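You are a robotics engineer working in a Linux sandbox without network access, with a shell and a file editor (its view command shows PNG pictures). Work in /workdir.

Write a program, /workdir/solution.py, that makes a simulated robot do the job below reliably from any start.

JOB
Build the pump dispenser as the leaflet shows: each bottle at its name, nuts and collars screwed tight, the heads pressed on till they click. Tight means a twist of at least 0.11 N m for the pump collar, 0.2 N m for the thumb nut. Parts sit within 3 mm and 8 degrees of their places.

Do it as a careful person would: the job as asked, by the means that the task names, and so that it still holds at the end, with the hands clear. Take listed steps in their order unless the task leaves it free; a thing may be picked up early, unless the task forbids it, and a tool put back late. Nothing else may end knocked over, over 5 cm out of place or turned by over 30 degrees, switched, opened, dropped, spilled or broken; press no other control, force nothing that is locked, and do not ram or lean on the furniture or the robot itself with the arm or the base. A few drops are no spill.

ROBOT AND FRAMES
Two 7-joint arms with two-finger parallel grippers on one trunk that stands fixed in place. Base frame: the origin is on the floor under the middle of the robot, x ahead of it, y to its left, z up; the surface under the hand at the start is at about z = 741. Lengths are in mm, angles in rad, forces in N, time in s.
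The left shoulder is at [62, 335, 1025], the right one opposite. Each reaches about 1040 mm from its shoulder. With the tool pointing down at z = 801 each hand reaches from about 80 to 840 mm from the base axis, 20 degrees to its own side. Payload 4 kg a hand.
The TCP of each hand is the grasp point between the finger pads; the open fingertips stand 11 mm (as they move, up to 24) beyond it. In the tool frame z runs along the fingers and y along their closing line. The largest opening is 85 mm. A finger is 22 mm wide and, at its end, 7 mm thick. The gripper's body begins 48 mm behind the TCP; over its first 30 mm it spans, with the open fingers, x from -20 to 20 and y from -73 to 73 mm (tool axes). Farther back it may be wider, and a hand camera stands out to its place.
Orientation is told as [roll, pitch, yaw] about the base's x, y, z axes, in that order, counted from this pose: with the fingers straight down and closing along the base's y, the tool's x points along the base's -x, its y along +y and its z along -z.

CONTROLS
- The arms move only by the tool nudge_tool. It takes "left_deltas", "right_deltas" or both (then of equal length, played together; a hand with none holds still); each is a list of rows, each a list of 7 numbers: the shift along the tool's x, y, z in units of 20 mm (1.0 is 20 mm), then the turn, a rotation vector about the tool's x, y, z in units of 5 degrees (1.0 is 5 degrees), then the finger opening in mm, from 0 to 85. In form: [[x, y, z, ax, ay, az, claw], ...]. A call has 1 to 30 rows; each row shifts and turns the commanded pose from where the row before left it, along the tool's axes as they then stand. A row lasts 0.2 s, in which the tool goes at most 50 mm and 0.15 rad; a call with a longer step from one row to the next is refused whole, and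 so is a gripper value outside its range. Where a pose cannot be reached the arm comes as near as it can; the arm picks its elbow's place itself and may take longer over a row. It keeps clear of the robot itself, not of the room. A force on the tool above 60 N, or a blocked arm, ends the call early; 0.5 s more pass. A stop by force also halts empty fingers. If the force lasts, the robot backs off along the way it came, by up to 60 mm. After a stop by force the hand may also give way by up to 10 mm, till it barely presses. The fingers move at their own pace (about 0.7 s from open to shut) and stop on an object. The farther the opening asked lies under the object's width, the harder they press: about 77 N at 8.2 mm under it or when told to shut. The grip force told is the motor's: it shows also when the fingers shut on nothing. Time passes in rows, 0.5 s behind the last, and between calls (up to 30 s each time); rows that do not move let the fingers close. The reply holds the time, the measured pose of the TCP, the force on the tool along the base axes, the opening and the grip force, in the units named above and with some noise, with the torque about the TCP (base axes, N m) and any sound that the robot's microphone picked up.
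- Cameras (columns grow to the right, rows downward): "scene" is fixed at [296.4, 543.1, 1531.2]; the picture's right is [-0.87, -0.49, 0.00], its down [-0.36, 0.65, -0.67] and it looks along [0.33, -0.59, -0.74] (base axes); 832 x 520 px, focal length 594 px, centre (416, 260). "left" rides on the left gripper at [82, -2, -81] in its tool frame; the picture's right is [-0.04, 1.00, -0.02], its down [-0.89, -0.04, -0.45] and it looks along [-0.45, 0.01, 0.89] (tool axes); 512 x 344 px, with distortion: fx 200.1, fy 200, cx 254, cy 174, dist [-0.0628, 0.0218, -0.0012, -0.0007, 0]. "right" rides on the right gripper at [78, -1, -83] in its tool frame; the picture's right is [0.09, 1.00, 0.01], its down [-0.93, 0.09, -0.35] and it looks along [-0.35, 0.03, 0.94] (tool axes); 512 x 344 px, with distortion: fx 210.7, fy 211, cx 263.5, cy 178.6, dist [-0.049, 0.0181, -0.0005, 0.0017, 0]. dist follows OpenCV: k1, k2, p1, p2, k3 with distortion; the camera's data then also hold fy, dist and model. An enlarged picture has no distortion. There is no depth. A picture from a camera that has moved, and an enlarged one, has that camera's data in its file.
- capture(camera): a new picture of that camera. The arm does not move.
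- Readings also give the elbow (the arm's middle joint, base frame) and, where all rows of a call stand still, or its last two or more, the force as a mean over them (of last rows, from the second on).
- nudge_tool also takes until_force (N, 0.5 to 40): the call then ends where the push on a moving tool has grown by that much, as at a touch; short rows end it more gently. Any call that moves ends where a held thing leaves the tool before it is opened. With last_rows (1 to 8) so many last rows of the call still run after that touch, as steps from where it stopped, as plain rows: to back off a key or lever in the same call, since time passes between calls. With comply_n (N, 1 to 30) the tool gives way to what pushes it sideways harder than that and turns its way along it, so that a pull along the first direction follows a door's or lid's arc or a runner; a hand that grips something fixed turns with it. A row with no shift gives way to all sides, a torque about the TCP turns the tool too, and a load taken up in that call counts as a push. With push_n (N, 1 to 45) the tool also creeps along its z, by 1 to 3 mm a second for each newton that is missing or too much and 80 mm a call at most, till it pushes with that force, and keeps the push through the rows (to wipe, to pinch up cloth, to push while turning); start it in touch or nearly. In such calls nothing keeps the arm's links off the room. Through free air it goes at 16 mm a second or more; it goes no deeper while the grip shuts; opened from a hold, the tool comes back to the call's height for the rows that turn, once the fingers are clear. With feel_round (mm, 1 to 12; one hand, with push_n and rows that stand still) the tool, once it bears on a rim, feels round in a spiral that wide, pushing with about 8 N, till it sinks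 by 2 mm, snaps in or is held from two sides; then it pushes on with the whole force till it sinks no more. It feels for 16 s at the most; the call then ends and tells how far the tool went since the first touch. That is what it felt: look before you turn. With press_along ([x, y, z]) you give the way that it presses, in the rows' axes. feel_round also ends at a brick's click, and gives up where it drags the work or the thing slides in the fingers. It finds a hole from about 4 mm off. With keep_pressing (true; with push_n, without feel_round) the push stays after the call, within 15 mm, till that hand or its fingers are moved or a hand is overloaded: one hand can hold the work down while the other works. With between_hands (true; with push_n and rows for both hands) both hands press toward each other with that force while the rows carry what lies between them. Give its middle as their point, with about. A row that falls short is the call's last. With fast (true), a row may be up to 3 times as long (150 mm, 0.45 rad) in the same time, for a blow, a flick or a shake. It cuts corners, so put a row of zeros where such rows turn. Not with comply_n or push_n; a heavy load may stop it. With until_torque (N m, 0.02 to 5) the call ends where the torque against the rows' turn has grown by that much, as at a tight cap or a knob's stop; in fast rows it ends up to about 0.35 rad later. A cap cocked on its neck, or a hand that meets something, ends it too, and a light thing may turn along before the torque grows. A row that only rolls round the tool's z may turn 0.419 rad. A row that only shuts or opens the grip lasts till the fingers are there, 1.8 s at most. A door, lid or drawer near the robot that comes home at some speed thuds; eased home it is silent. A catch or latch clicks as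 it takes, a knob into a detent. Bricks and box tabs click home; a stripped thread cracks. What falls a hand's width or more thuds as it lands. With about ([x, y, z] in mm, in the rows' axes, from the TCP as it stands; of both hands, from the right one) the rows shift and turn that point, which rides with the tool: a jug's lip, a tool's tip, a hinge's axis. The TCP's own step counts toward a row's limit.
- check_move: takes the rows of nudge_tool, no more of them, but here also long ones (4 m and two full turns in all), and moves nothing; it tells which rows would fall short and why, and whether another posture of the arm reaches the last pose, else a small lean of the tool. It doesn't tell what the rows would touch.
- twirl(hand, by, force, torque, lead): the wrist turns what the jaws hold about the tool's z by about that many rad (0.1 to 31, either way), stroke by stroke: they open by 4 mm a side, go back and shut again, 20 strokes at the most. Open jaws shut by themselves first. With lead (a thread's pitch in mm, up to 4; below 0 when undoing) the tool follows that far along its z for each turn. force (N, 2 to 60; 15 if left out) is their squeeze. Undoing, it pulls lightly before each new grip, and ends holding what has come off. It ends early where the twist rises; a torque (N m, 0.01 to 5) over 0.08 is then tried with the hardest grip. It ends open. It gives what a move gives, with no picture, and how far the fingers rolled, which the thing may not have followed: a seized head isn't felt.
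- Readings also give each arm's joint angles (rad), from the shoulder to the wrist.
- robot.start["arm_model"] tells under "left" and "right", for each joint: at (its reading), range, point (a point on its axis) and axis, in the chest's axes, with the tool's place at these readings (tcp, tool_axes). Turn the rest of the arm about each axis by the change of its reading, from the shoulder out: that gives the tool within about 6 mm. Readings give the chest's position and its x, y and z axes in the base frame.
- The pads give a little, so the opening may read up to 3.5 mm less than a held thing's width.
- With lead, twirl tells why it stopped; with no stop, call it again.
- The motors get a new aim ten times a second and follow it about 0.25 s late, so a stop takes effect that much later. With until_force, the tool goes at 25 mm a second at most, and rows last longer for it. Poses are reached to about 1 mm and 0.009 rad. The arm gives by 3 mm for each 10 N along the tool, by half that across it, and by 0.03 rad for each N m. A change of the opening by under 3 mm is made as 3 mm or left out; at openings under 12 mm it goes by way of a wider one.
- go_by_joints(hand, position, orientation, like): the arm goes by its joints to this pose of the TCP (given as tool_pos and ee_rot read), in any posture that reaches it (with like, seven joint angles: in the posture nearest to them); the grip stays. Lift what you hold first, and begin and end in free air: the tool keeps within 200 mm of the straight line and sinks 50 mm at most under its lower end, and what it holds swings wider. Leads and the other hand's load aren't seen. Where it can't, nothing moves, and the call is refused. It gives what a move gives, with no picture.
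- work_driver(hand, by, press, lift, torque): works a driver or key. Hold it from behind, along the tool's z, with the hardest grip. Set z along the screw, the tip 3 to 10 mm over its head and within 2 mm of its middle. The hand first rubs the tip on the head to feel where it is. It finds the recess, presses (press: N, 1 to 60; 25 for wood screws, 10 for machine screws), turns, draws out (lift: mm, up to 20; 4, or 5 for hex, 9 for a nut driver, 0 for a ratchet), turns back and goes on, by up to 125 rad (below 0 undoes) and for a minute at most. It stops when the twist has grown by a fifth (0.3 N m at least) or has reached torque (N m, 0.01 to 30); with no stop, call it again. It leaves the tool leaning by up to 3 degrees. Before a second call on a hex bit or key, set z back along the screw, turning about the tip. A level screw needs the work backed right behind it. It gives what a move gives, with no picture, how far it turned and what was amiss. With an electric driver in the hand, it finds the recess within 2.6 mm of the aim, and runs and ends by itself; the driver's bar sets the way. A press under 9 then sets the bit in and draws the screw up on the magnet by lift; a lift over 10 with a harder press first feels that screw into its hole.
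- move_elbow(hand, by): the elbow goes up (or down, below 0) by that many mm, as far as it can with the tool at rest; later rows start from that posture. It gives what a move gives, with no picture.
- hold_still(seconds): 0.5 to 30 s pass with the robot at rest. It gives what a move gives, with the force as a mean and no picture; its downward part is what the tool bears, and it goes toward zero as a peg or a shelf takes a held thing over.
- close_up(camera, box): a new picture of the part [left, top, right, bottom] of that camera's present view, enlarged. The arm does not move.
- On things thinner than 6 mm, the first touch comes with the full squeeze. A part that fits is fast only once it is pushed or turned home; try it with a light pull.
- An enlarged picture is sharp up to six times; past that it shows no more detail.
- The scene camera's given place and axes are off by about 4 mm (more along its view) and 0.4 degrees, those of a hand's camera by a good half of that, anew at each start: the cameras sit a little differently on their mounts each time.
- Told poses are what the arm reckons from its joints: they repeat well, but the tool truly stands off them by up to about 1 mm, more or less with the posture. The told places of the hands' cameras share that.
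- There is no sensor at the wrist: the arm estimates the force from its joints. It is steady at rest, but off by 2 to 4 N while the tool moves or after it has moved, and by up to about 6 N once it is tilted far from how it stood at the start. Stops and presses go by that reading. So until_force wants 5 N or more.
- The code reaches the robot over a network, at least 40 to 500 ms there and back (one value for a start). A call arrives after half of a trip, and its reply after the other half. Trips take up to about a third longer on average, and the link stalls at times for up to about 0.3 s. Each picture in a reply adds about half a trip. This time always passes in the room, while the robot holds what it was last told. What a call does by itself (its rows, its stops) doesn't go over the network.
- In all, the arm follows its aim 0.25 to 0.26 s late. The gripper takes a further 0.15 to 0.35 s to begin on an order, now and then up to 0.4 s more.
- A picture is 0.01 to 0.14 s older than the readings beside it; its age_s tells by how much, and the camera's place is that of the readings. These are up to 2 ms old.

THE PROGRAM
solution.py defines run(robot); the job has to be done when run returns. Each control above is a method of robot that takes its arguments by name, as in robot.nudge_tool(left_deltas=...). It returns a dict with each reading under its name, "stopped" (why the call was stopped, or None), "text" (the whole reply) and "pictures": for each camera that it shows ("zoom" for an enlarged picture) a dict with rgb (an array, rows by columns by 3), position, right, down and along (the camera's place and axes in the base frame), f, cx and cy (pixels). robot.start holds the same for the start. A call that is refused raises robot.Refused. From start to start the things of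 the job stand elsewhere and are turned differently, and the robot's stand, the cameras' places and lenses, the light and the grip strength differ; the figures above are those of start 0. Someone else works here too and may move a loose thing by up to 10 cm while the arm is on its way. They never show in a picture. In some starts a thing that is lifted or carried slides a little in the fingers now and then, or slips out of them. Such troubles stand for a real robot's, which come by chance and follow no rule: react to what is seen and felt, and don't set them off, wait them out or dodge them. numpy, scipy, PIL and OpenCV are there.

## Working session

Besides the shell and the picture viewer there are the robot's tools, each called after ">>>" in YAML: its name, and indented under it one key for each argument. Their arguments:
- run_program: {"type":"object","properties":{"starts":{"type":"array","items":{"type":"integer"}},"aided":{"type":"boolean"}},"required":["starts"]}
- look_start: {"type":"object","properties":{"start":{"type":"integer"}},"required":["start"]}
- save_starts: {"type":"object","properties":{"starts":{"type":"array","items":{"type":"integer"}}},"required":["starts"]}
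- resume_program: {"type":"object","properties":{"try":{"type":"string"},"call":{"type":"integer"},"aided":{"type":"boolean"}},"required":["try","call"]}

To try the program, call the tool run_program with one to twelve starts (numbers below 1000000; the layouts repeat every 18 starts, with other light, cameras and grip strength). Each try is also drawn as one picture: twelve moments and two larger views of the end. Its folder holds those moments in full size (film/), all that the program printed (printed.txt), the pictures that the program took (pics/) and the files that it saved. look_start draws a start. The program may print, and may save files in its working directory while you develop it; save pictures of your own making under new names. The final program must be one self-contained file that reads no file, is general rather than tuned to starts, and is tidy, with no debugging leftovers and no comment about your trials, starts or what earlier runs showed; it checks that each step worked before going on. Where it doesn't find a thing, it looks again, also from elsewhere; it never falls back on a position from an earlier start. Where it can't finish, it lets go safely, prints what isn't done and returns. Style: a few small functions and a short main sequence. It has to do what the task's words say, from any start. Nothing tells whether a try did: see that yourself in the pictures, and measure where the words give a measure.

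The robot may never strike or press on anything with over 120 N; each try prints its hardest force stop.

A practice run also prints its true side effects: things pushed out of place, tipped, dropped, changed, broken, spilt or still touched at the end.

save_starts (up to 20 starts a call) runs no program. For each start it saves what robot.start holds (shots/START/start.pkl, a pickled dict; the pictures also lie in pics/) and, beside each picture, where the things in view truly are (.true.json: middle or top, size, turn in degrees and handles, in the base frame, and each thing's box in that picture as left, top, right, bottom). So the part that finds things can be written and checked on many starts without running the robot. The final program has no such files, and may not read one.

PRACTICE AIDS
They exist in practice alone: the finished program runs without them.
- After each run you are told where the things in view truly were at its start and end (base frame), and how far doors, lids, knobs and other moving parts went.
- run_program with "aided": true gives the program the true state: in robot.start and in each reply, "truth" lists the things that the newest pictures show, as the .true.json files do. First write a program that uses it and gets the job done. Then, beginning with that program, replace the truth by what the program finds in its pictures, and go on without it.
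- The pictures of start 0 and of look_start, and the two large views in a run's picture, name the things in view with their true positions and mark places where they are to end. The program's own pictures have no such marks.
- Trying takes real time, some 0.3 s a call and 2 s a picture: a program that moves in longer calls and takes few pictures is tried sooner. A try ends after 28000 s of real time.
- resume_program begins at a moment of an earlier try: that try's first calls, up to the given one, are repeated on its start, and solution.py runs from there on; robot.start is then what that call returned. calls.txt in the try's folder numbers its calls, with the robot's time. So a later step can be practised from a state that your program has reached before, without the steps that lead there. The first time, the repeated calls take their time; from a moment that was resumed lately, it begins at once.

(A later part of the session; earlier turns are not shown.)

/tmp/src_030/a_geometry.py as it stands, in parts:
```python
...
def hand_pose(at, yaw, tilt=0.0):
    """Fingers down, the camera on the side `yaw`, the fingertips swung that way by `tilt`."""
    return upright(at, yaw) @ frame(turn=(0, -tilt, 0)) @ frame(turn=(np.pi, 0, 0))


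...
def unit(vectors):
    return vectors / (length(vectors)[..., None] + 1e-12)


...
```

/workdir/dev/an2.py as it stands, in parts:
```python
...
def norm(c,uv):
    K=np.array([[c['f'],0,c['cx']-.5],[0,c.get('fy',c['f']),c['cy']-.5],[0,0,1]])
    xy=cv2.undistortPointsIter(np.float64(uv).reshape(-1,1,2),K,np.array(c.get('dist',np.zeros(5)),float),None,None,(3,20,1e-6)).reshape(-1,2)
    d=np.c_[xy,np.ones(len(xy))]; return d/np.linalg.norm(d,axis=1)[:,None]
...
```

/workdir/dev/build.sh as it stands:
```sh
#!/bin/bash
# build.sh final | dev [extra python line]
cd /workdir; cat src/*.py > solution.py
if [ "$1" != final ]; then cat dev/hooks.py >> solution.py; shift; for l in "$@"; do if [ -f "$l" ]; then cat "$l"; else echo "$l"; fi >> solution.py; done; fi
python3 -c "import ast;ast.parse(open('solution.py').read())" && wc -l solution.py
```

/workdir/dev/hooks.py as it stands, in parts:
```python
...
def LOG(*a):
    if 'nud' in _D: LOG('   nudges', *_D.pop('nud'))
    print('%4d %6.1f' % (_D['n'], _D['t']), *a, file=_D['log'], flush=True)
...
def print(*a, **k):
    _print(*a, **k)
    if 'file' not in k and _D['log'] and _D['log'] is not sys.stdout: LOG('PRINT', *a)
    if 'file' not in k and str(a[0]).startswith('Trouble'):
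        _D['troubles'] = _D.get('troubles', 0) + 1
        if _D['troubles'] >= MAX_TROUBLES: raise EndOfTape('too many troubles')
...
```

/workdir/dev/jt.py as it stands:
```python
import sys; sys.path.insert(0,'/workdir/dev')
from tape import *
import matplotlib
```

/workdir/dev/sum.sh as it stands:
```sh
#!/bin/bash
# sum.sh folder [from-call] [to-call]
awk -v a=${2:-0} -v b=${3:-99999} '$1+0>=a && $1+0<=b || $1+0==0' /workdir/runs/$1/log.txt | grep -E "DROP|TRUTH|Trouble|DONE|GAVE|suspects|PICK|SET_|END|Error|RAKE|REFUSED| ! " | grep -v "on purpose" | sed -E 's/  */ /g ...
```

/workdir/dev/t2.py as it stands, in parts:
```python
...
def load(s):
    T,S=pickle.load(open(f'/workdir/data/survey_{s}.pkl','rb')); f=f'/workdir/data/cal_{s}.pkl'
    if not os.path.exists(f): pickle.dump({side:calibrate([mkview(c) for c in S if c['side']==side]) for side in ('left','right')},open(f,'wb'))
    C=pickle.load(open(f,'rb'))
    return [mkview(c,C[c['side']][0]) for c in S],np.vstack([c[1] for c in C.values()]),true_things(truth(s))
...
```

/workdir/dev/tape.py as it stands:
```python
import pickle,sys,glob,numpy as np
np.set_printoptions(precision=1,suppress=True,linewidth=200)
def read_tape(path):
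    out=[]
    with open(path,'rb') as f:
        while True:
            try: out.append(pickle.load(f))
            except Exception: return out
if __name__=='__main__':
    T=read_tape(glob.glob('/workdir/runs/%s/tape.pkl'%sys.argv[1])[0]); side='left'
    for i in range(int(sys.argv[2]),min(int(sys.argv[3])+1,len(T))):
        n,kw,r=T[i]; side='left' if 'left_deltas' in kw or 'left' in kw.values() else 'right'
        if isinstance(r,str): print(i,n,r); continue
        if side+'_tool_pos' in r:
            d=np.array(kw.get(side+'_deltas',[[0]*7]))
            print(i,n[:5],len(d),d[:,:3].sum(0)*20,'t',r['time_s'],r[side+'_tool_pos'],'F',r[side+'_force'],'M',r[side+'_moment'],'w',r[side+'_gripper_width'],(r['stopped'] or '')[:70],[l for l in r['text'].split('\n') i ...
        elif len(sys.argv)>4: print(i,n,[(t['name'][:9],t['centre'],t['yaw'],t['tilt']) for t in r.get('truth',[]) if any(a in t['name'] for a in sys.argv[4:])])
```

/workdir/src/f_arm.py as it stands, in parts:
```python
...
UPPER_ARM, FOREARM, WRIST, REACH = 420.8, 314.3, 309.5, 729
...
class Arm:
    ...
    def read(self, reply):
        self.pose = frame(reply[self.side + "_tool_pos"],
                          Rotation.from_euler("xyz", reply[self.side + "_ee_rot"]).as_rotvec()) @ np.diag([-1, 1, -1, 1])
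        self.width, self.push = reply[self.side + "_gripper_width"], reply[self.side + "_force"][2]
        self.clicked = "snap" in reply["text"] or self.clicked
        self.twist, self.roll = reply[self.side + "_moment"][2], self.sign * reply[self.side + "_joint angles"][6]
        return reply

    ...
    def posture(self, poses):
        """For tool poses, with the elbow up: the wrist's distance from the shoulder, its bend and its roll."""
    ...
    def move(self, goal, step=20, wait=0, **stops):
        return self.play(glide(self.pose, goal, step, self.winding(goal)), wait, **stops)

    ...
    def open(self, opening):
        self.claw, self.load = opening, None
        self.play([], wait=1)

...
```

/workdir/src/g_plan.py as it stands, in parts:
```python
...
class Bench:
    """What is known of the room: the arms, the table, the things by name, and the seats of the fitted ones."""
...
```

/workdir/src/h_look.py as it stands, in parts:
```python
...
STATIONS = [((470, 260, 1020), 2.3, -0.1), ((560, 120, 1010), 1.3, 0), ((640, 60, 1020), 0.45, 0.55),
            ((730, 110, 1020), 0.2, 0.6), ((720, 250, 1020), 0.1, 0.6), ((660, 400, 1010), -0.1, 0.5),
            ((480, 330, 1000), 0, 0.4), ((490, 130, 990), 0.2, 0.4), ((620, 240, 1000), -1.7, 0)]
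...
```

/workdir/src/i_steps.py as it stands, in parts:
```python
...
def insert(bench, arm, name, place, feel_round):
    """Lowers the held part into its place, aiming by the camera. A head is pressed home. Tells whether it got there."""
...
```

```bash
cd /workdir && python3 - <<'E'
import pickle,glob,numpy as np
np.set_printoptions(precision=2,suppress=True,linewidth=200)
for n in sorted(int(p.split('/')[1]) for p in glob.glob('shots/*/start.pkl')):
    s=pickle.load(open(f'shots/{n}/start.pkl','rb'))
    print(n,np.array(s['left_joint angles']),np.array(s['right_joint angles']),np.round(s['left_tool_pos']),np.round(s['right_tool_pos']))
E
python3 - <<'E'
import sys; sys.path.insert(0,'/workdir/dev')
from tape import *
np.set_printoptions(precision=2)
for f in ('031_start7','032_start6'):
  T=read_tape('/workdir/runs/%s/tape.pkl'%f)
  for i,(n,kw,r) in enumerate(T):
    if isinstance(r,dict) and 'out of reach' in r['text']:
        side='left' if 'left_deltas' in kw else 'right'
        print(f,i,np.array(r[side+'_joint angles']),np.round(r[side+'_tool_pos']),[l[60:] for l in r['text'].split('\n') if 'out of reach' in l], [k for k in r if 'reach' in k or 'allow' in k])
E
```

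```text
0 [ 0.35  0.38 -0.33  1.24  0.12  1.54  2.48] [-0.81  0.48 -1.37  1.48  0.47  1.56  2.6 ] [ 452.   84. 1096.] [ 449. -306. 1091.]
1 [-0.04  0.57 -0.74  1.29  0.38  1.41  2.47] [-0.64  0.54 -1.31  1.46  0.52  1.53  2.5 ] [ 523.  147. 1024.] [ 471. -272. 1072.]
2 [ 0.16  0.39 -0.53  1.46  0.2   1.34  2.44] [ 0.58  0.52  1.15  1.61 -0.48  1.34 -2.5 ] [ 447.  108. 1036.] [ 491. -397. 1002.]
3 [ 0.46  0.37 -0.42  1.54  0.15  1.27  2.23] [ 0.46  0.53  1.13  1.57 -0.48  1.35 -2.42] [ 375.   28. 1017.] [ 492. -442. 1006.]
4 [ 0.16  0.6  -0.53  1.22  0.29  1.4   2.48] [-0.93  0.56 -1.53  1.57  0.56  1.55  2.53] [ 533.  104. 1014.] [ 436. -326. 1073.]
5 [-0.2   0.49 -0.71  1.51  0.33  1.26  2.59] [-0.48  0.62 -1.04  1.51  0.54  1.33  2.53] [501. 211. 996.] [ 515. -268.  990.]
6 [ 0.5   0.7  -0.22  0.72  0.14  1.73  2.49] [-0.82  0.64 -1.48  1.44  0.64  1.62  2.54] [ 543.   12. 1089.] [ 475. -336. 1076.]
7 [ 0.33  0.4  -0.35  1.4   0.14  1.36  2.47] [ 0.7   0.44  1.35  1.62 -0.43  1.43 -2.46] [ 452.   86. 1040.] [ 451. -411. 1047.]
8 [ 0.    0.5  -0.58  1.29  0.27  1.43  2.58] [-0.63  0.58 -1.27  1.58  0.56  1.4   2.45] [ 518.  164. 1042.] [ 473. -268. 1020.]
9 [ 0.54  0.41 -0.1   1.12  0.04  1.62  2.52] [ 1.98 -0.55  1.39  1.58  0.55  1.66  2.57] [ 456.   60. 1117.] [ 417. -349. 1107.]
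10 [-0.09  0.52 -0.7   1.34  0.33  1.41  2.54] [-0.65  0.62 -1.38  1.52  0.61  1.5   2.4 ] [ 515.  174. 1034.] [ 474. -267. 1043.]
11 [-0.05  0.57 -0.74  1.32  0.39  1.4   2.46] [-0.79  0.66 -1.52  1.6   0.66  1.51  2.38] [ 522.  150. 1018.] [ 454. -298. 1038.]
12 [-0.29  0.52 -0.92  1.4   0.41  1.43  2.52] [-0.31  0.46 -0.88  1.37  0.35  1.47  2.59] [ 501.  210. 1042.] [ 496. -223. 1064.]
13 [ 0.    0.53 -0.61  1.33  0.3   1.37  2.54] [-0.33  0.58 -1.04  1.42  0.5   1.43  2.44] [ 520.  156. 1020.] [ 504. -204. 1030.]
14 [ 0.49  0.36 -0.42  1.43  0.15  1.38  2.23] [ 0.53  0.62  1.15  1.53 -0.57  1.36 -2.47] [ 376.   17. 1050.] [ 525. -399.  985.]
15 [ 0.38  0.4  -0.28  1.35  0.11  1.41  2.48] [ 0.8   0.4   1.36  1.6  -0.4   1.46 -2.55] [ 453.   80. 1054.] [ 449. -383. 1063.]
16 [ 0.18  0.6  -0.51  1.2   0.29  1.41  2.48] [-0.82  0.61 -1.5   1.58  0.61  1.52  2.44] [ 534.   96. 1014.] [ 450. -304. 1054.]
17 [-0.38  0.54 -0.98  1.52  0.46  1.32  2.5 ] [-0.3   0.46 -0.87  1.4   0.35  1.44  2.59] [ 494.  227. 1004.] [ 495. -224. 1055.]
18 [ 0.39  0.41 -0.3   1.26  0.12  1.48  2.45] [ 0.58  0.44  1.15  1.6  -0.41  1.37 -2.52] [ 455.   67. 1075.] [ 473. -412. 1028.]
19 [ 0.01  0.55 -0.63  1.31  0.32  1.38  2.52] [-0.5   0.62 -1.2   1.54  0.58  1.39  2.39] [ 523.  147. 1018.] [ 489. -238. 1008.]
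20 [ 0.1   0.55 -0.95  1.12  0.44  1.67  2.21] [-0.46  0.4  -0.9   1.52  0.32  1.37  2.68] [ 456.   61. 1111.] [ 474. -266. 1045.]
21 [ 0.36  0.41 -0.35  1.22  0.14  1.54  2.45] [-0.95  0.58 -1.57  1.59  0.58  1.55  2.51] [ 454.   71. 1093.] [ 432. -330. 1068.]
22 [ 0.4   0.41 -0.3   1.14  0.12  1.61  2.46] [-0.73  0.56 -1.41  1.46  0.55  1.58  2.49] [ 455.   67. 1114.] [ 462. -287. 1082.]
23 [-0.45  0.57 -1.16  1.41  0.52  1.49  2.44] [-0.29  0.48 -0.87  1.39  0.36  1.44  2.57] [ 494.  229. 1051.] [ 497. -218. 1051.]
36 [ 0.1   0.58 -0.58  1.22  0.3   1.43  2.49] [ 0.6   0.45  1.17  1.49 -0.41  1.48 -2.57] [ 530.  119. 1027.] [ 487. -394. 1060.]
37 [-0.2   0.47 -0.74  1.42  0.32  1.37  2.59] [-0.66  0.82 -1.37  1.43  0.8   1.53  2.47] [ 502.  207. 1031.] [ 536. -325.  998.]
38 [-0.06  0.55 -0.72  1.31  0.36  1.41  2.5 ] [-0.75  0.66 -1.49  1.59  0.66  1.51  2.37] [ 520.  159. 1030.] [ 460. -290. 1035.]
39 [ 0.47  0.34 -0.41  1.45  0.14  1.38  2.25] [ 0.64  0.54  1.16  1.51 -0.5   1.41 -2.6 ] [ 375.   28. 1054.] [ 512. -359. 1021.]
40 [-0.04  0.57 -0.74  1.3   0.38  1.41  2.47] [ 0.43  0.64  1.11  1.35 -0.56  1.49 -2.49] [ 522.  150. 1025.] [ 549. -416. 1020.]
41 [-0.3   0.44 -0.83  1.37  0.32  1.47  2.62] [-0.35  0.56 -1.05  1.41  0.49  1.45  2.45] [ 494.  229. 1068.] [ 501. -211. 1039.]
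1800 [ 0.26  0.33 -0.35  1.4   0.11  1.44  2.54] [ 0.77  0.57  1.4   1.69 -0.57  1.38 -2.42] [ 444.  120. 1074.] [ 470. -375. 1003.]
1801 [-0.32  0.59 -1.    1.47  0.5   1.35  2.43] [-0.3   0.17 -0.74  1.54  0.12  1.48  2.7 ] [ 504.  204. 1003.] [ 404. -219. 1101.]
1802 [ 0.26  0.36 -0.42  1.24  0.14  1.57  2.49] [ 0.65  0.57  1.15  1.47 -0.52  1.44 -2.63] [ 448.  103. 1111.] [ 525. -343. 1021.]
900000 [ 0.75  0.33 -0.01  1.56  0.    1.25  2.38] [-0.83  0.59 -1.5   1.57  0.59  1.53  2.47] [ 375.   31. 1014.] [ 448. -307. 1060.]
900001 [ 0.06  0.59 -0.63  1.28  0.34  1.38  2.47] [-0.3   0.51 -0.9   1.43  0.4   1.4   2.53] [ 529.  126. 1010.] [ 499. -214. 1034.]
900005 [-0.23  0.46 -0.78  1.41  0.32  1.4   2.6 ] [-0.47  0.61 -1.17  1.52  0.57  1.39  2.4 ] [ 500.  214. 1044.] [ 492. -230. 1010.]
031_start7 77 [ 0.66  1.33 -1.4   0.92  1.57  2.05  3.06] [468. -84. 877.] ['w 28 (row 28: joint 6, 7 at its end (1 is at the shoulder); short by 5.0 mm and 0.14 rad)'] ['left hand out of reach, approached as far as the arm can', "left joints allow a turn about the tool's z of"]
031_start7 78 [ 0.66  1.33 -1.4   0.93  1.57  2.05  3.05] [467. -84. 876.] ['w 1 (row 1: joint 6, 7 at its end (1 is at the shoulder); short by 5.0 mm and 0.14 rad)'] ['left hand out of reach, approached as far as the arm can', "left joints allow a turn about the tool's z of"]
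031_start7 106 [ 0.81  1.32 -1.31  0.79  1.51  2.04  3.06] [ 425. -131.  877.] ['w 28 (row 28: joint 6, 7 at its end (1 is at the shoulder); short by 3.0 mm and 0.14 rad)'] ['left hand out of reach, approached as far as the arm can', "left joints allow a turn about the tool's z of"]
031_start7 107 [ 0.81  1.32 -1.31  0.79  1.51  2.04  3.05] [ 424. -130.  877.] ['w 1 (row 1: joint 6, 7 at its end (1 is at the shoulder); short by 3.0 mm and 0.14 rad)'] ['left hand out of reach, approached as far as the arm can', "left joints allow a turn about the tool's z of"]
031_start7 114 [ 0.14  1.28 -1.45  1.4   1.56  1.96  3.06] [554. 113. 873.] ['w 27 (row 27: joint 7 at its end (1 is at the shoulder); short by 3.0 mm and 0.07 rad)'] ['left hand out of reach, approached as far as the arm can', "left joints allow a turn about the tool's z of"]
031_start7 115 [ 0.14  1.28 -1.45  1.4   1.56  1.96  3.06] [554. 113. 873.] ['w 1 (row 1: joint 7 at its end (1 is at the shoulder); short by 4.0 mm and 0.14 rad)'] ['left hand out of reach, approached as far as the arm can', "left joints allow a turn about the tool's z of"]
032_start6 813 [ 0.5   1.24 -0.22  0.04  0.23  1.89  0.21] [664.  -2. 944.] ['w 5 (row 5: joint 4 at its end (1 is at the shoulder); short by 5.0 mm and 0.017 rad)'] ['left hand out of reach, approached as far as the arm can', "left joints allow a turn about the tool's z of"]
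032_start6 814 [ 0.5   1.24 -0.22  0.04  0.23  1.89  0.21] [664.  -2. 944.] ['w 1 (row 1: joint 4 at its end (1 is at the shoulder); short by 5.0 mm and 0.017 rad)'] ['left hand out of reach, approached as far as the arm can', "left joints allow a turn about the tool's z of"]
032_start6 815 [ 0.5   1.24 -0.22  0.04  0.23  1.89  0.21] [664.  -2. 944.] ['w 1 (row 1: joint 4 at its end (1 is at the shoulder); short by 5.0 mm and 0.017 rad)'] ['left hand out of reach, approached as far as the arm can', "left joints allow a turn about the tool's z of"]
032_start6 816 [ 0.5   1.25 -0.18  0.04  0.19  1.89  0.21] [664.  -2. 935.] ['w 3 (row 3: joint 4 at its end (1 is at the shoulder); short by 4.0 mm and 0.017 rad)'] ['left hand out of reach, approached as far as the arm can', "left joints allow a turn about the tool's z of"]
032_start6 828 [ 0.5   1.26 -0.16  0.04  0.17  1.88  0.21] [665.  -3. 931.] ['w 1 (row 1: joint 4 at its end (1 is at the shoulder); short by 3.0 mm and 0.0 rad)'] ['left hand out of reach, approached as far as the arm can', "left joints allow a turn about the tool's z of"]
032_start6 1069 [ 0.33  1.25 -0.51  0.05  0.35  1.96 -0.87] [668. -66. 943.] ['ow 5 (row 5: joint 4 at its end (1 is at the shoulder); short by 7.0 mm and 0.017 rad)'] ['right hand out of reach, approached as far as the arm can', "right joints allow a turn about the tool's z of"]
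032_start6 1070 [ 0.32  1.24 -0.52  0.08  0.35  1.95 -0.87] [669. -68. 943.] ['ow 1 (row 1: joint 4 at its end (1 is at the shoulder); short by 9.0 mm and 0.017 rad)'] ['right hand out of reach, approached as far as the arm can', "right joints allow a turn about the tool's z of"]
032_start6 1071 [ 0.32  1.24 -0.52  0.08  0.35  1.95 -0.87] [669. -68. 943.] ['ow 1 (row 1: joint 4 at its end (1 is at the shoulder); short by 8.0 mm and 0.017 rad)'] ['right hand out of reach, approached as far as the arm can', "right joints allow a turn about the tool's z of"]
032_start6 1072 [ 0.33  1.28 -0.64  0.02  0.47  1.97 -0.85] [673. -70. 933.] ['ow 4 (row 4: joint 4 at its end (1 is at the shoulder); short by 4.0 mm and 0.017 rad)'] ['right hand out of reach, approached as far as the arm can', "right joints allow a turn about the tool's z of"]
032_start6 1082 [ 0.32  1.27 -0.62  0.07  0.46  1.94 -0.86] [673. -70. 930.] ['ow 1 (row 1: joint 4 at its end (1 is at the shoulder); short by 6.0 mm and 0.0 rad)'] ['right hand out of reach, approached as far as the arm can', "right joints allow a turn about the tool's z of"]
```

```bash
cd /workdir && rm dev/jt.py; cat dev/lib.py | head -60; python3 - <<'E'
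import sys; sys.path.insert(0,'/workdir/dev')
from tape import *
from scipy.spatial.transform import Rotation
np.set_printoptions(precision=2)
U,F,W=420.8,314.3,309.5
for f in ('029_start4','029_start1','030_start5','031_start7','032_start6','027_start2'):
  T=read_tape('/workdir/runs/%s/tape.pkl'%f)
  for side,sg in(('left',1),('right',-1)):
    out=[];last=None
    for i,(n,kw,r) in enumerate(T):
      if isinstance(r,dict) and side+'_elbow' in r:
        R=Rotation.from_euler('xyz',r[side+'_ee_rot']).as_matrix()@np.diag([-1,1,-1])
        sh=np.array([60,330*sg,1025]); w=np.array(r[side+'_tool_pos'])-W*R[:,2]-sh; d=np.linalg.norm(w); u=w/d
        e=np.array(r[side+'_elbow'])-sh; e-=u*(e@u); up=np.array([0,0,1])-u*u[2]; up/=np.linalg.norm(up); o=np.cross(up,u)*sg
        sw=np.degrees(np.arctan2(e@o,e@up))
        if last is None or abs(sw-last)>12: out.append('%d:%d'%(i,sw)); last=sw
    print(f,side,' '.join(out))
E
```

```text
import glob,pickle,time,sys
for _f in sorted(glob.glob('/workdir/src/*.py')): exec(compile(open(_f).read(),_f,'exec'))
np.set_printoptions(precision=2,suppress=True,linewidth=200)
def draw(view,things,k=1,others=(),col=(0,255,0)):
    im=cv2.resize((255*(view.rgb/255.)**.75).astype('u1')[:,:,::-1].copy(),None,fx=k,fy=k,interpolation=cv2.INTER_CUBIC)
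    for t in things:
        p,w=shown_edges(view,t,others)
        for u in (view.project(t.point(p))+.5)*k-.5: cv2.circle(im,tuple(np.round(u).astype(int)),0,col,-1)
    return im
def tile(ims,cols,out='/tmp/a.png',k=1):
    h=max(i.shape[0] for i in ims); w=max(i.shape[1] for i in ims); M=np.zeros((h*((len(ims)+cols-1)//cols),w*cols,3),'u1')
    for n,i in enumerate(ims): M[n//cols*h:n//cols*h+i.shape[0],n%cols*w:n%cols*w+i.shape[1]]=i
    cv2.imwrite(out,cv2.resize(M,None,fx=k,fy=k,interpolation=cv2.INTER_AREA))
def mkview(c,e=np.eye(4)):
    v=View(c,e)
    for lo,hi in hand_boxes(c['width'])[:5]:
        m=np.sign(hi-lo)*3; v.hide(apply(c['tool'],list(itertools.product(*zip(lo-m,hi+m)))))
    return v
sys.path.insert(0,'/workdir/dev'); from tr import truth
NAMES={'stand':'stand','bottle':'bottle','bar':'bar','nut':'nut','pump':'dip','collar':'collar','head':'head','rack':'rack'}
def true_things(T):
    k=[t for t in T if 'stand' in t['name']][0]['size'][0]/270; out=[]
    for t in T:
        kind=[a for a,b in NAMES.items() if b in t['name']][0]
        p=upright([*t['centre'][:2],t['centre'][2]-t['size'][2]/2],np.radians(t['yaw']))
        if kind=='head': p=p@frame((0,12.25*k,0))
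        out.append(Thing(kind,p,k))
    return out
from tape import read_tape
class _Bot:
    def __init__(s,tape): s.start=tape[0][2]; s.reply=None
    def close_up(s,**k): return s.reply
    capture=close_up
def looks(folder,want=lambda L:True):
    """yields (L, arm, view) with the current code"""
    tape=read_tape(f'/workdir/runs/{folder}/tape.pkl'); bot=_Bot(tape); arms={s:Arm(bot,s) for s in('left','right')}
    for L in read_tape(f'/workdir/runs/{folder}/looks.pkl'):
        if not want(L): continue
        a=arms[L['side']]; a.mount_error,a.pose,a.width=L['err'],L['pose'],L['width']; a.load=L['load'] and Thing(*L['load']); bot.reply=tape[L['n']][2]
        L['things']={n:Thing(*t) for n,t in L['things'].items()}
        yield L,a,a.look(*L['args'],**L['kw'])
029_start4 left 0:20 2:7 18:-12 54:4 164:27 165:1 166:29 167:1 366:24 367:5
029_start4 right 0:45 1:12 21:35 25:20 33:5 111:26 119:43 130:13 151:31 193:12 205:32 209:17 217:2 223:39 240:15 248:35 254:-15 255:8 256:-24 257:5 258:-13 259:5 356:18 388:-1 420:-16 421:5 472:-20 473:5
029_start1 left 0:26 2:11 18:-7 51:29 60:8 71:23 108:6 116:34 127:18 150:2 156:32 174:14 181:35 188:5 189:32 190:4 191:21 192:3 370:23 371:3
029_start1 right 0:40 1:9 21:28 27:13 175:49 213:1 221:13 244:-13 245:6 246:-12 247:6 358:56 389:-2 422:-14 423:5 473:-16 474:5 597:-8
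030_start5 left 0:21 6:4 18:-7 54:4 93:51 100:18 106:2 126:15 135:-9 137:74 140:29 141:43 145:26 153:11 159:29 163:16 200:39 209:25 227:6 235:19 241:7 302:58 332:44 346:13 351:25 353:12 375:25 400:7 408:19 421:39 426:-2 435:47 440:68 530:51 538:38 546:63 550:42 560:72 562:59 564:43 572:31 578:58 580:26 582:41 584:27 586:59 588:44 593:73 597:50 607:33 613:62 615:48 617:61 619:34 621:47 623:61 625:32 627:46 712:74 716:53 724:41 732:63 742:45 744:69 748:48 801:72 805:45 813:31 821:60 823:44 825:59 827:29 829:42 835:29 837:52
030_start5 right 0:35 1:5 21:20 31:8 109:20 125:4 166:33 173:19 188:5 260:-6 262:27 281:12 293:0 295:28 297:7 443:20 450:-32 455:3 489:19 495:7 677:19 681:6 764:19 770:6 794:25 796:7
031_start7 left 0:10 6:-4 18:-20 20:-3 56:25 58:-40 68:-4 75:21 77:76 80:14 102:31 106:72 109:27 112:51 114:75
031_start7 right 0:-32 1:-7 37:-33 39:-6 40:-26 48:30 53:5 82:27 87:-24 96:30 101:8
032_start6 left 0:12 4:-3 18:-24 20:-4 75:-23 82:-6 296:-21 298:-3 363:-20 365:-3 416:-16 418:-2 480:10 486:-3 591:-16 593:-1 634:50 639:3 742:-11 750:14 768:2 800:40 809:15 813:49 817:24 828:49 829:15 842:-6 910:26 924:14 995:0 1028:-12 1031:0 1235:12 1241:0 1264:-29 1273:10
032_start6 right 0:50 1:12 21:35 25:20 33:6 134:46 153:11 181:27 197:43 200:30 201:10 221:28 225:16 233:2 239:18 253:31 279:9 299:33 303:19 311:6 317:36 319:12 323:26 333:64 346:9 366:29 370:17 378:5 384:22 431:1 437:18 499:34 503:20 511:7 517:38 520:13 522:38 524:25 533:-20 538:8 568:21 574:7 594:26 600:12 612:32 614:9 620:32 622:7 640:22 678:8 698:23 704:10 722:25 741:12 775:36 779:21 787:6 795:40 799:14 1031:39 1035:23 1043:8 1055:48 1064:31 1069:52 1072:69 1073:46 1099:24 1165:42 1175:20 1222:1 1232:34 1234:10 1247:44 1257:11 1295:33 1320:12
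027_start2 left 0:14 6:0 18:-13 20:-1 56:-14 58:-1 94:-16 96:-2 241:22 244:7 431:20 432:4 488:20 489:4 562:21 563:4 704:17 710:4 746:19 748:3 865:20 866:4 903:17 909:2 1025:24 1028:5 1064:19 1069:3 1110:20 1111:4 1147:21 1148:4
027_start2 right 0:-32 1:-5 37:-28 39:-5 75:-28 77:-5 113:-29 115:-5
```

```bash
cd /workdir && cat > dev/x_posture.py <<'E'
def _run(robot):
    np.set_printoptions(precision=2)
    bench = Bench(robot)
    def show(arm, r, label):
        R = arm.pose; w = R[:3, 3] - WRIST * R[:3, 2] - arm.shoulder; u = unit(w); e = np.array(r[arm.side + '_elbow']) - arm.shoulder
        up = unit((0, 0, 1) - u * u[2]); LOG(label, arm.side, np.array(r[arm.side + '_joint angles']), R[:3, 3], 'swivel %d' % np.degrees(np.arctan2(e @ np.cross(up, u) * arm.sign, e @ up)), 'model', np.array(arm.posture(arm.pose)), r.get(arm.side + ' hand out of reach, approached as far as the arm can'))
    for arm in bench.arms:
        show(arm, arm.move(arm.home, 35), 'home')
        r = arm.read(robot.go_by_joints(hand=arm.side, position=arm.home[:3, 3].tolist(), orientation=[0, 0, np.pi], like=[0, .3, 0, 1.7, 0, 1.25, 0])); show(arm, r, 'joints'); LOG(r['text'][-400:], r['stopped'])
    for arm in bench.arms:
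        for (x, y, z), yaw, tilt in STATIONS + [((500, 36, 950), 0, 0), ((730, 206, 930), .3, 0), ((650, -20, 1000), .4, .26), ((470, -84, 950), 2.9, 0), ((550, 113, 950), 2.9, 0), ((550, 113, 950), 0, 0), ((550, 113, 950), -2.3, 0), ((550, 113, 950), 0, 0), ((800, 113, 950), 0, 0)]:
            show(arm, arm.move(hand_pose((x, y * arm.sign, z), -yaw * arm.sign, tilt), 35), 'pose')
        show(arm, arm.move(arm.home, 35), 'home')
E
dev/build.sh dev dev/x_posture.py
```

```text
1686 solution.py
```

>>> run_program:
  starts: [9,7]

```text
start 9: the program ran to its end; ended at 136 s after 42 calls; force stops 0; side effects: none; picture: runs/033_start9/film.png
truly, at the start (base frame, mm): dispenser stand middle [677.0, -51.0, 815.0], turned -99.0 degrees; shampoo refill bottle middle [628.0, 172.0, 810.0], turned -101.0 degrees; dip tube pump middle [712.0, -325.0, 825.0], turned 94.0 degrees; conditioner refill bottle middle [677.0, 253.0, 810.0], turned -118.0 degrees; dip tube pump middle [718.0, -374.0, 825.0], turned 33.0 degrees; body wash refill bottle middle [753.0, 153.0, 810.0], turned -112.0 degrees; dip tube pump middle [724.0, -424.0, 825.0], turned 45.0 degrees; locking bar middle [522.0, 126.0, 763.0], turned -88.0 degrees; pump collar middle [779.0, 76.0, 759.0], turned -112.0 degrees; pump head middle [591.0, -244.0, 756.0], turned -110.0 degrees; pump collar middle [678.0, 160.0, 759.0], turned -80.0 degrees; pump head middle [486.0, -249.0, 756.0], turned -78.0 degrees; pump collar middle [605.0, -390.0, 759.0], turned -98.0 degrees; pump head middle [670.0, -240.0, 756.0], turned 109.0 degrees; thumb nut middle [749.0, -203.0, 755.0], turned -90.0 degrees; thumb nut middle [570.0, -201.0, 755.0], turned -79.0 degrees
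truly, at the end (base frame, mm): dispenser stand middle [677.0, -51.0, 815.0], turned -99.0 degrees; shampoo refill bottle middle [628.0, 172.0, 810.0], turned -101.0 degrees; dip tube pump middle [712.0, -325.0, 825.0], turned 94.0 degrees; conditioner refill bottle middle [677.0, 253.0, 810.0], turned -118.0 degrees; dip tube pump middle [718.0, -374.0, 825.0], turned 33.0 degrees; body wash refill bottle middle [753.0, 153.0, 810.0], turned -112.0 degrees; dip tube pump middle [724.0, -424.0, 825.0], turned 45.0 degrees; locking bar middle [522.0, 126.0, 763.0], turned -88.0 degrees; pump collar middle [779.0, 76.0, 759.0], turned -112.0 degrees; pump head middle [591.0, -244.0, 756.0], turned -110.0 degrees; pump collar middle [678.0, 160.0, 759.0], turned -80.0 degrees; pump head middle [486.0, -249.0, 756.0], turned -78.0 degrees; pump collar middle [605.0, -390.0, 759.0], turned -98.0 degrees; pump head middle [670.0, -240.0, 756.0], turned 109.0 degrees; thumb nut middle [749.0, -203.0, 755.0], turned -90.0 degrees; thumb nut middle [570.0, -201.0, 755.0], turned -79.0 degrees

start 7: the program ran to its end; ended at 129 s after 42 calls; force stops 0; side effects: none; picture: runs/033_start7/film.png
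truly, at the start (base frame, mm): dispenser stand middle [698.0, -95.0, 797.0], turned -98.0 degrees; shampoo refill bottle middle [735.0, 98.0, 793.0], turned -101.0 degrees; dip tube pump middle [776.0, -328.0, 807.0], turned 115.0 degrees; conditioner refill bottle middle [809.0, 151.0, 793.0], turned 105.0 degrees; dip tube pump middle [761.0, -372.0, 807.0], turned 65.0 degrees; body wash refill bottle middle [688.0, 220.0, 793.0], turned 64.0 degrees; dip tube pump middle [746.0, -415.0, 807.0], turned -109.0 degrees; locking bar middle [546.0, 137.0, 748.0], turned 65.0 degrees; pump collar middle [605.0, -195.0, 745.0], turned -105.0 degrees; pump head middle [515.0, -237.0, 743.0], turned -99.0 degrees; pump collar middle [744.0, 155.0, 745.0], turned -102.0 degrees; pump head middle [648.0, -321.0, 743.0], turned 122.0 degrees; pump collar middle [567.0, -415.0, 745.0], turned -105.0 degrees; pump head middle [661.0, -414.0, 743.0], turned 78.0 degrees; thumb nut middle [648.0, 123.0, 742.0], turned -116.0 degrees; thumb nut middle [547.0, -353.0, 742.0], turned -121.0 degrees
truly, at the end (base frame, mm): dispenser stand middle [698.0, -95.0, 797.0], turned -98.0 degrees; shampoo refill bottle middle [735.0, 98.0, 793.0], turned -101.0 degrees; dip tube pump middle [776.0, -328.0, 807.0], turned 115.0 degrees; conditioner refill bottle middle [809.0, 151.0, 793.0], turned 105.0 degrees; dip tube pump middle [761.0, -372.0, 807.0], turned 65.0 degrees; body wash refill bottle middle [688.0, 220.0, 793.0], turned 64.0 degrees; dip tube pump middle [746.0, -415.0, 807.0], turned -109.0 degrees; locking bar middle [546.0, 137.0, 748.0], turned 65.0 degrees; pump collar middle [605.0, -195.0, 745.0], turned -105.0 degrees; pump head middle [515.0, -237.0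, 743.0], turned -99.0 degrees; pump collar middle [744.0, 155.0, 745.0], turned -102.0 degrees; pump head middle [648.0, -321.0, 743.0], turned 122.0 degrees; pump collar middle [567.0, -415.0, 745.0], turned -105.0 degrees; pump head middle [661.0, -414.0, 743.0], turned 78.0 degrees; thumb nut middle [648.0, 123.0, 742.0], turned -116.0 degrees; thumb nut middle [547.0, -353.0, 742.0], turned -121.0 degrees
```

```bash
cd /workdir && grep -v "^[a-z]" runs/033_start9/log.txt | grep -v "pose left" | sed -E 's/  */ /g' | cut -c1-210; grep -v "^[a-z]" runs/033_start7/log.txt | grep -v "pose right" | sed -E 's/  */ /g' | cut -c1-210 | tail -13; ls runs/033_start9
```

```text
 1 5.5 home left [ 0.09 0.19 0.62 1.74 -0.12 1.25 0.56] [ 399.4 480.4 1029.3] swivel -7 model [486.25 1.25 0.42] None
 2 7.6 joints left [-0.28 0.17 0.16 1.72 -0.03 1.25 0.46] [ 399.8 480.2 1029.7] swivel 0 model [486.73 1.25 0.42] None
 2 7.6 1438.9]
 3 12.9 home right [ 1.94 -0.24 2.23 1.74 0.2 1.26 0.24] [ 399.4 -479.3 1028.6] swivel 12 model [486.45 1.25 -0.41] None
 4 19.9 joints right [-0.41 0.18 0.01 1.72 0. 1.25 0.42] [ 400.4 -480.3 1029.5] swivel 1 model [487.75 1.25 -0.41] None
 4 19.9 0, 1438.9]
 22 75.0 ! nudge_tool None ['left hand out of reach, approached as far as the arm can: row 6 (row 6: joint 4 at its end (1 is at the should']
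 23 79.2 home left [-0.33 0.17 0.12 1.72 -0.02 1.25 0.45] [ 398.8 480.1 1030.9] swivel 0 model [486.99 1.25 0.42] None
 24 83.3 pose right [-0.13 0.28 -0.47 1.65 0.24 1.2 1.89] [ 469.3 -259.2 1020.5] swivel 10 model [500.79 1.18 -2.03] None
 25 85.8 pose right [ 0.25 0.61 -0.27 1.15 0.15 1.41 0.8 ] [ 560.5 -120. 1010.3] swivel 11 model [618.3 1.4 -0.9] None
 26 88.1 pose right [ 0.38 0.46 -0.07 1.5 0.05 0.64 -0.02] [ 639.4 -60.4 1021.3] swivel 3 model [543.28 0.64 -0.02] None
 27 89.4 pose right [ 0.38 0.59 0.06 1.3 0.07 0.65 -0.19] [ 731.2 -110.4 1019. ] swivel 0 model [588.4 0.66 0.23] None
 28 91.1 pose right [ 0.13 0.49 0.02 1.48 0.01 0.57 -0.03] [ 718.4 -250.3 1020. ] swivel 0 model [547.71 0.57 0.05] None
 29 92.8 pose right [-0.09 0.41 0.04 1.57 -0.06 0.66 0.07] [ 660.6 -399. 1010.7] swivel 0 model [524.69 0.66 -0.03] None
 30 94.9 pose right [ 0. 0.07 0. 2.04 0. 0.63 -0. ] [ 479.5 -329.9 998.9] swivel 0 model [395.25 0.63 0.01] None
 31 96.8 pose right [ 0.39 0.22 -0.15 1.89 0.27 0.68 -0.51] [ 490.4 -130.5 989.8] swivel 3 model [438.53 0.67 0.46] None
 32 100.3 pose right [ 0.29 0.66 0.27 1.08 -0.17 1.42 -1.74] [ 620.3 -239.5 999.4] swivel -8 model [633.92 1.41 1.85] None
 33 103.6 pose right [ 0.49 0.6 -0.15 1.34 0.09 1.21 -0.65] [500.3 -36.6 951.4] swivel 6 model [579.55 1.21 0.58] None
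 34 106.2 pose right [ 0.14 1.06 -0.17 0.5 0.14 1.59 0.07] [ 728.9 -206.7 930.7] swivel 12 model [712.46 1.59 -0.11] None
 35 108.5 pose right [ 0.48 0.79 -0.19 0.87 0.21 1.24 -0.25] [649.5 19.8 998.1] swivel 10 model [666.51 1.23 0.17] None
 36 112.9 pose right [ 0.45 0.84 -0.76 1.09 0.54 1.4 1.78] [469.4 84.2 950.7] swivel 34 model [627.6 1.31 -2.12] None
 37 115.0 pose right [ 0. 0.74 -0.79 1.31 0.52 1.3 2.1 ] [ 549.5 -113.8 950.3] swivel 32 model [583.05 1.2 -2.49] None
 38 119.9 pose right [ 0.37 0.61 -0.07 1.31 0.04 1.22 -0.45] [ 550.3 -113.8 950.3] swivel 4 model [584.8 1.21 0.42] None
 39 124.0 pose right [ 0.69 0.64 0.49 1.33 -0.3 1.25 -2.48] [ 550.4 -113.7 950.8] swivel -16 model [586.15 1.22 2.71] None
 40 128.2 pose right [ 0.38 0.61 -0.06 1.31 0.04 1.22 -0.45] [ 550.3 -113.5 950.7] swivel 3 model [585.6 1.22 0.42] None
 41 130.5 ! nudge_tool None ['right hand out of reach, approached as far as the arm can: row 6 (row 6: joint 4 at its end (1 is at the shoul']
 41 130.5 pose right [ 0.31 1.22 -0.02 0.06 0.01 1.86 -0.32] [ 723.6 -113.4 949.1] swivel 32 model [734.35 1.84 0.32] row 6 (row 6: joint 4 at its end (1 is at the shoulder); short by 14.0 mm and 0.0 rad)
 42 135.5 home right [-0.26 0.18 0.19 1.71 -0.03 1.26 0.45] [ 401.8 -479.2 1032. ] swivel -1 model [489.79 1.26 -0.41] None
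 42 135.5 END real 73
 15 43.3 pose left [ 0.16 1.06 -0.11 0.48 0.1 1.6 0.09] [729.4 205.2 930.7] swivel 9 model [714.13 1.6 0.11] None
 16 45.7 pose left [ 0.5 0.78 -0.12 0.88 0.14 1.24 -0.21] [ 649.5 -18.8 1000.4] swivel 7 model [666.19 1.23 -0.16] None
 17 50.0 pose left [ 0.5 0.81 -0.66 1.09 0.48 1.37 1.82] [470. -84.3 949.7] swivel 30 model [627.23 1.31 2.12] None
 18 52.8 pose left [ 0.05 0.71 -0.7 1.31 0.45 1.28 2.15] [549.1 112.9 948.7] swivel 28 model [583.47 1.21 2.48] None
 19 57.7 pose left [ 0.42 0.61 0.01 1.31 -0.01 1.22 -0.41] [549.2 112. 951.3] swivel 1 model [586.45 1.22 -0.42] None
 20 62.5 pose left [ 0.73 0.64 0.57 1.34 -0.35 1.25 -2.44] [550.2 114.6 949.4] swivel -19 model [583.01 1.2 -2.71] None
 21 66.7 pose left [ 0.42 0.62 0.01 1.31 0. 1.22 -0.41] [550.2 113. 949. ] swivel 1 model [586.08 1.22 -0.42] None
 22 69.0 ! nudge_tool None ['left hand out of reach, approached as far as the arm can: row 6 (row 6: joint 4 at its end (1 is at the should']
 22 69.0 pose left [ 0.32 1.22 0.03 0.06 -0.03 1.85 -0.32] [723.7 113.4 949.7] swivel 28 model [734.43 1.84 -0.32] row 6 (row 6: joint 4 at its end (1 is at the shoulder); short by 14.0 mm and 0.0 rad)
 23 73.4 home left [-0.32 0.17 0.11 1.72 -0.02 1.25 0.44] [ 399.8 480. 1031. ] swivel 0 model [488.21 1.25 0.41] None
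 41 124.2 ! nudge_tool None ['right hand out of reach, approached as far as the arm can: row 6 (row 6: joint 4 at its end (1 is at the shoul']
 42 128.6 home right [-0.28 0.17 0.16 1.72 -0.03 1.25 0.45] [ 400.1 -480.7 1031.4] swivel 0 model [488.55 1.25 -0.42] None
 42 128.6 END real 68
calls.txt
film
film.png
log.txt
pics
printed.txt
solution.py
tape.pkl
```

```bash
cd /workdir && grep -E "FIT_PART|SCREW|STEADY|TIGHTEN|SURVEY|DRAW|PARK|END|Trouble" runs/029_start4/log.txt | sed -E 's/  */ /g' | cut -c1-60 | paste -sd'|' | cut -c1-3000; head -5 runs/029_start4/calls.txt | cut -c1-200; nproc; free -g | head -2
```

```text
 0 0.0 SURVEY left| 19 41.8 SURVEY right| 38 84.5 DRAW_STAND_NEAR| 53 147.9 FIT_PART bottle 1 bottle -60| 72 184.3 FIT_PART bottle 2 bottle 0| 90 219.3 FIT_PART bottle 3 bottle 60| 109 256.5 FIT_PART bar 1 bar 0| 129 299.6 FIT_PART nut 1 nut -116| 149 345.1 SCREW_DOWN nut 1 -116| 149 345.1 STEADY_STAND right nut@[675.8 91.6 875.6] y176.5 | 169 569.8 TIGHTEN left| 192 600.2 FIT_PART nut 2 nut 116| 201 621.0 PRINT Trouble: the nut is no longer held| 201 621.0 WITHDRAW| 203 624.4 FIT_PART nut 2 nut 116| 203 624.4 SURVEY right| 239 704.2 SCREW_DOWN nut 2 116| 239 704.2 STEADY_STAND left nut@[ 663.1 -154.3 875.6] y-48.| 259 924.0 TIGHTEN right| 275 944.6 FIT_PART pump 1 pump -60| 295 988.8 FIT_PART pump 2 pump 0| 314 1029.5 FIT_PART pump 3 pump 60| 335 1072.5 FIT_PART collar 1 collar -60| 353 1124.4 SCREW_DOWN collar 1 -60| 353 1124.4 STEADY_STAND right collar@[677.9 31.8 880.8] y-1| 369 1245.5 TIGHTEN left| 386 1267.8 FIT_PART collar 2 collar 0| 405 1310.1 SCREW_DOWN collar 2 0| 405 1310.1 STEADY_STAND left collar@[676.9 -28.9 880.8] y25| 423 1434.1 TIGHTEN right| 440 1457.6 FIT_PART collar 3 collar 60| 457 1496.0 SCREW_DOWN collar 3 60| 457 1496.0 STEADY_STAND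 left collar@[671.6 -95.4 880.8] y39| 475 1618.0 TIGHTEN right| 491 1639.0 FIT_PART head 1 head -60| 517 1686.9 FIT_PART head 2 head 0| 545 1743.0 PRINT Trouble: stopped in row 3 (right hand): th| 545 1743.0 WITHDRAW| 546 1744.9 FIT_PART head 2 head 0| 562 1773.4 FIT_PART head 3 head 60| 585 1812.1 PARK| 585 1812.1 WITHDRAW| 587 1817.9 END real 2704
1 5.5 s nudge_tool
2 9.0 s nudge_tool
3 9.5 s capture
4 13.4 s nudge_tool
5 13.7 s capture
2
               total        used        free      shared  buff/cache   available
Mem:               3           0           3           0           0           3
```

```bash
cd /workdir && dev/sum.sh 032_start6 690 1400 | grep -v "out of reach" | cut -c1-130 | head -70; cat dev/l1.py dev/crop.py
```

```text
715 suspects 24s collar@[ 648 -460 731] y0.0 l0.0 0.76 | collar@[ 648 -460 731] y0.0 l0.0 0.76 
721 suspects 9s collar@[ 648 -459 732] y-2.6 l0.3 0.78 | collar@[ 648 -459 732] y-1.9 l0.3 0.78 
721 PICK_UP collar 3 right side-15 tilt0
740 DONE collar 3
740 PICK_UP head 1 left side45 tilt7
750 DROP 1.00 head@[639 20 917] y-86 l0.2
757 TRUTH pump head [516, -35, 741] yaw -6.0 tilt 180
792 suspects 47s head@[514 -49 731] y171 l0.0 0.52 | head@[515. -49. 740] y-15 l180 0.54 
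798 suspects 28s head@[514 -50 732] y168 l8.8 0.58 | head@[515 -49 740] y-7.6 l180 0.62 
798 PICK_UP head 1 left side45 tilt7
828 Trouble no hand can get there
829 SET_DOWN left
834 PICK_UP head 1 left side105 tilt7
908 Trouble the head 1 does not go into its place
909 SET_DOWN left
914 PICK_UP head 1 left side60 tilt7
988 Trouble the head 1 does not go into its place
988 GAVE UP head 1
989 SET_DOWN left
994 PICK_UP head 2 right side105 tilt0
1005 DROP 0.43 head@[ 540 -235 918] y-97 l0.1
1006 ! nudge_tool None ['heard: thud']
1013 TRUTH pump head [628, -263, 741] yaw -127 tilt 180
1048 suspects 55s head@[ 617 -255 740] y-126 l180 0.60 | head@[ 617 -254 731] y51 l0.0 0.54 
1054 suspects 37s head@[ 617 -253 733] y49 l10 0.61 | head@[ 636 -162 730] y-175 l95 0.63 
1054 PICK_UP head 2 right side60 tilt-7
1082 Trouble no hand can get there
1083 SET_DOWN right
1089 PICK_UP head 2 right side45 tilt0
1163 Trouble the head 2 does not go into its place
1164 SET_DOWN right
1170 RAKE_OUT head 2
1173 Trouble the head 2 lay where no hand could take it
1173 GAVE UP head 2
1174 PICK_UP head 3 right side90 tilt0
1176 TRUTH pump head [583, -234, 741] yaw -136 tilt 180
1184 DROP 0.51 head@[ 604 -277 917] y-80 l0.2
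1192 TRUTH pump head [694, -210, 746] yaw 143 tilt 12
1227 suspects 67s head@[ 574 -224 740] y-136 l180 0.63 | head@[ 574 -224 731] y44 l0.0 0.54 
1233 suspects 36s head@[ 574 -224 739] y-138 l169 0.67 | head@[ 574 -224 731] y42 l0.0 0.52 
1233 suspects 69s head@[564 52 742] y-107 l91 0.42 | head@[ 633 -126. 738] y-174 l106 0.36 
1240 suspects 49s head@[572 50 732] y-104 l86 0.58 | head@[563 52 737] y-105 l87 0.51 
1240 PICK_UP head 3 right side120 tilt-172
1245 Trouble the fingers met something on their way to the head 3
1246 PICK_UP head 3 right side-60 tilt165
1256 SET_DOWN right
1262 PICK_UP head 3 left side165 tilt-128
1272 SET_DOWN left
1277 PICK_UP head 3 right side-15 tilt45
1288 SET_DOWN right
1294 PICK_UP head 3 right side105 tilt0
1312 ! nudge_tool None ['heard: snap']
1318 DONE head 3
1320 END real 3154
# l1.py folder:a:b:name[:zoom] ...   runs the search's picture part on recorded survey views
__name__='x'; exec(open('/workdir/dev/crop.py').read())
def desc(t): return '%s %s l%.0f h%.0f'%(t.kind,t.middle.round(0),np.degrees(t.lean),np.degrees(heading(t.pose[:,2])))
ims=[]
for spec in sys.argv[2:]:
    d,a,b,name,*zoom=spec.split(':'); a,b=int(a),int(b)
    R=list(looks(d,lambda L:a<=L['n']<=b and bool(L['args'])==bool(zoom))); views=[v for L,_,v in R]; L=R[0][0]
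    tape=read_tape(f'/workdir/runs/{d}/tape.pkl'); bench=Bench(_Bot(tape)); bench.things=L['things']; bench.table=L['table']; bench.seats=L['seats']; bench.missing={name}; bench.scale=bench.things['stand'].scale
    bench.bar_rest=[x['things']['bar 1'][1][:3,3] for x in read_tape(f'/workdir/runs/{d}/looks.pkl') if x['things']][0]
    t0=time.time(); print('==',spec,len(views))
    if not zoom:
        old=bench.things['stand'].at; find_anchor(bench,views); find_cradle(bench,views); s='cradle' in bench.things
        call_roll(bench,views); print('stand moved',bench.things['stand'].at-old,'cradle %.2f'%s,bench.missing,'%.0fs'%(time.time()-t0))
    r=suspects(bench,views,name); print(*[desc(t)+' %.2f |'%s for t,s in r[:4]],'%.0fs'%(time.time()-t0))
    vs=facing(views,r[0][0],bench.others(),3); t,s=r[0]
    ims+=[crop(v,t.face,t.span+40,380,[t],bench.others()) for v in vs[:1+bool(zoom)]]
tile(ims,4,sys.argv[1])
# crop.py out cols size  folder:a:b:x,y,z:field[:count] ...
exec(open('/workdir/dev/lib.py').read())
def crop(v,spot,field,size,things=(),others=()):
    c=v.project(np.array(spot,float)); k=size/(field*v.f/length(v.eye-spot)); M=np.array([[k,0,size/2-k*c[0]],[0,k,size/2-k*c[1]]])
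    im=cv2.warpAffine((255*(v.rgb/255.)**.75).astype('u1')[:,:,::-1].copy(),M,(size,size),flags=cv2.INTER_CUBIC)
    for t,col in zip(things,((0,255,0),(0,0,255),(255,0,0))):
        for u in v.project(t.point(shown_edges(v,t,others)[0]))@M[:,:2].T+M[:,2]: cv2.circle(im,tuple(np.round(u).astype(int)),1,col,-1)
    return im
if __name__=='__main__':
    ims=[]; size=int(sys.argv[3])
    for s in sys.argv[4:]:
        d,a,b,p,f,*n=s.split(':'); p=np.array(eval(p),float)
        R=[(L,v) for L,_,v in looks(d,lambda L:int(a)<=L['n']<=int(b)) if v.shows(v.project(p[None]))[0]]
        R.sort(key=lambda r:length((r[1].eye-p)*(2,2,1))/r[1].f)
        for L,v in R[:int(n[0]) if n else 1]:
            im=crop(v,p,float(f),size); cv2.putText(im,'%s %d'%(d[-2:],L['n']),(4,16),0,.55,(255,255,0),2); ims.append(im)
    tile(ims,int(sys.argv[2]),sys.argv[1])
```

```bash
cd /workdir && ls runs/032_start6/dbg | awk -F_ '$1+0>738' | grep see_head | paste -sd' '; python3 dev/crop.py /tmp/a.png 4 330 032_start6:793:798:514,-45,742:75:2 032_start6:799:802:514,-45,742:75 032_start6:1055:1058:620,-257,742:75 032_start6:1234:1243:578,-228,742:75:2 032_start6:1294:1297:520,0,742:175
```

```text
0743_see_head.jpg 0798_see_head.jpg 0801_see_head.jpg 0836_see_head.jpg 0916_see_head.jpg 0997_see_head.jpg 1054_see_head.jpg 1056_see_head.jpg 1091_see_head.jpg 1176_see_head.jpg 1243_see_head.jpg 1249_see_head.jpg 1265_see_head.jpg 1281_see_head.jpg 1296_see_head.jpg 1318_see_head.jpg
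```

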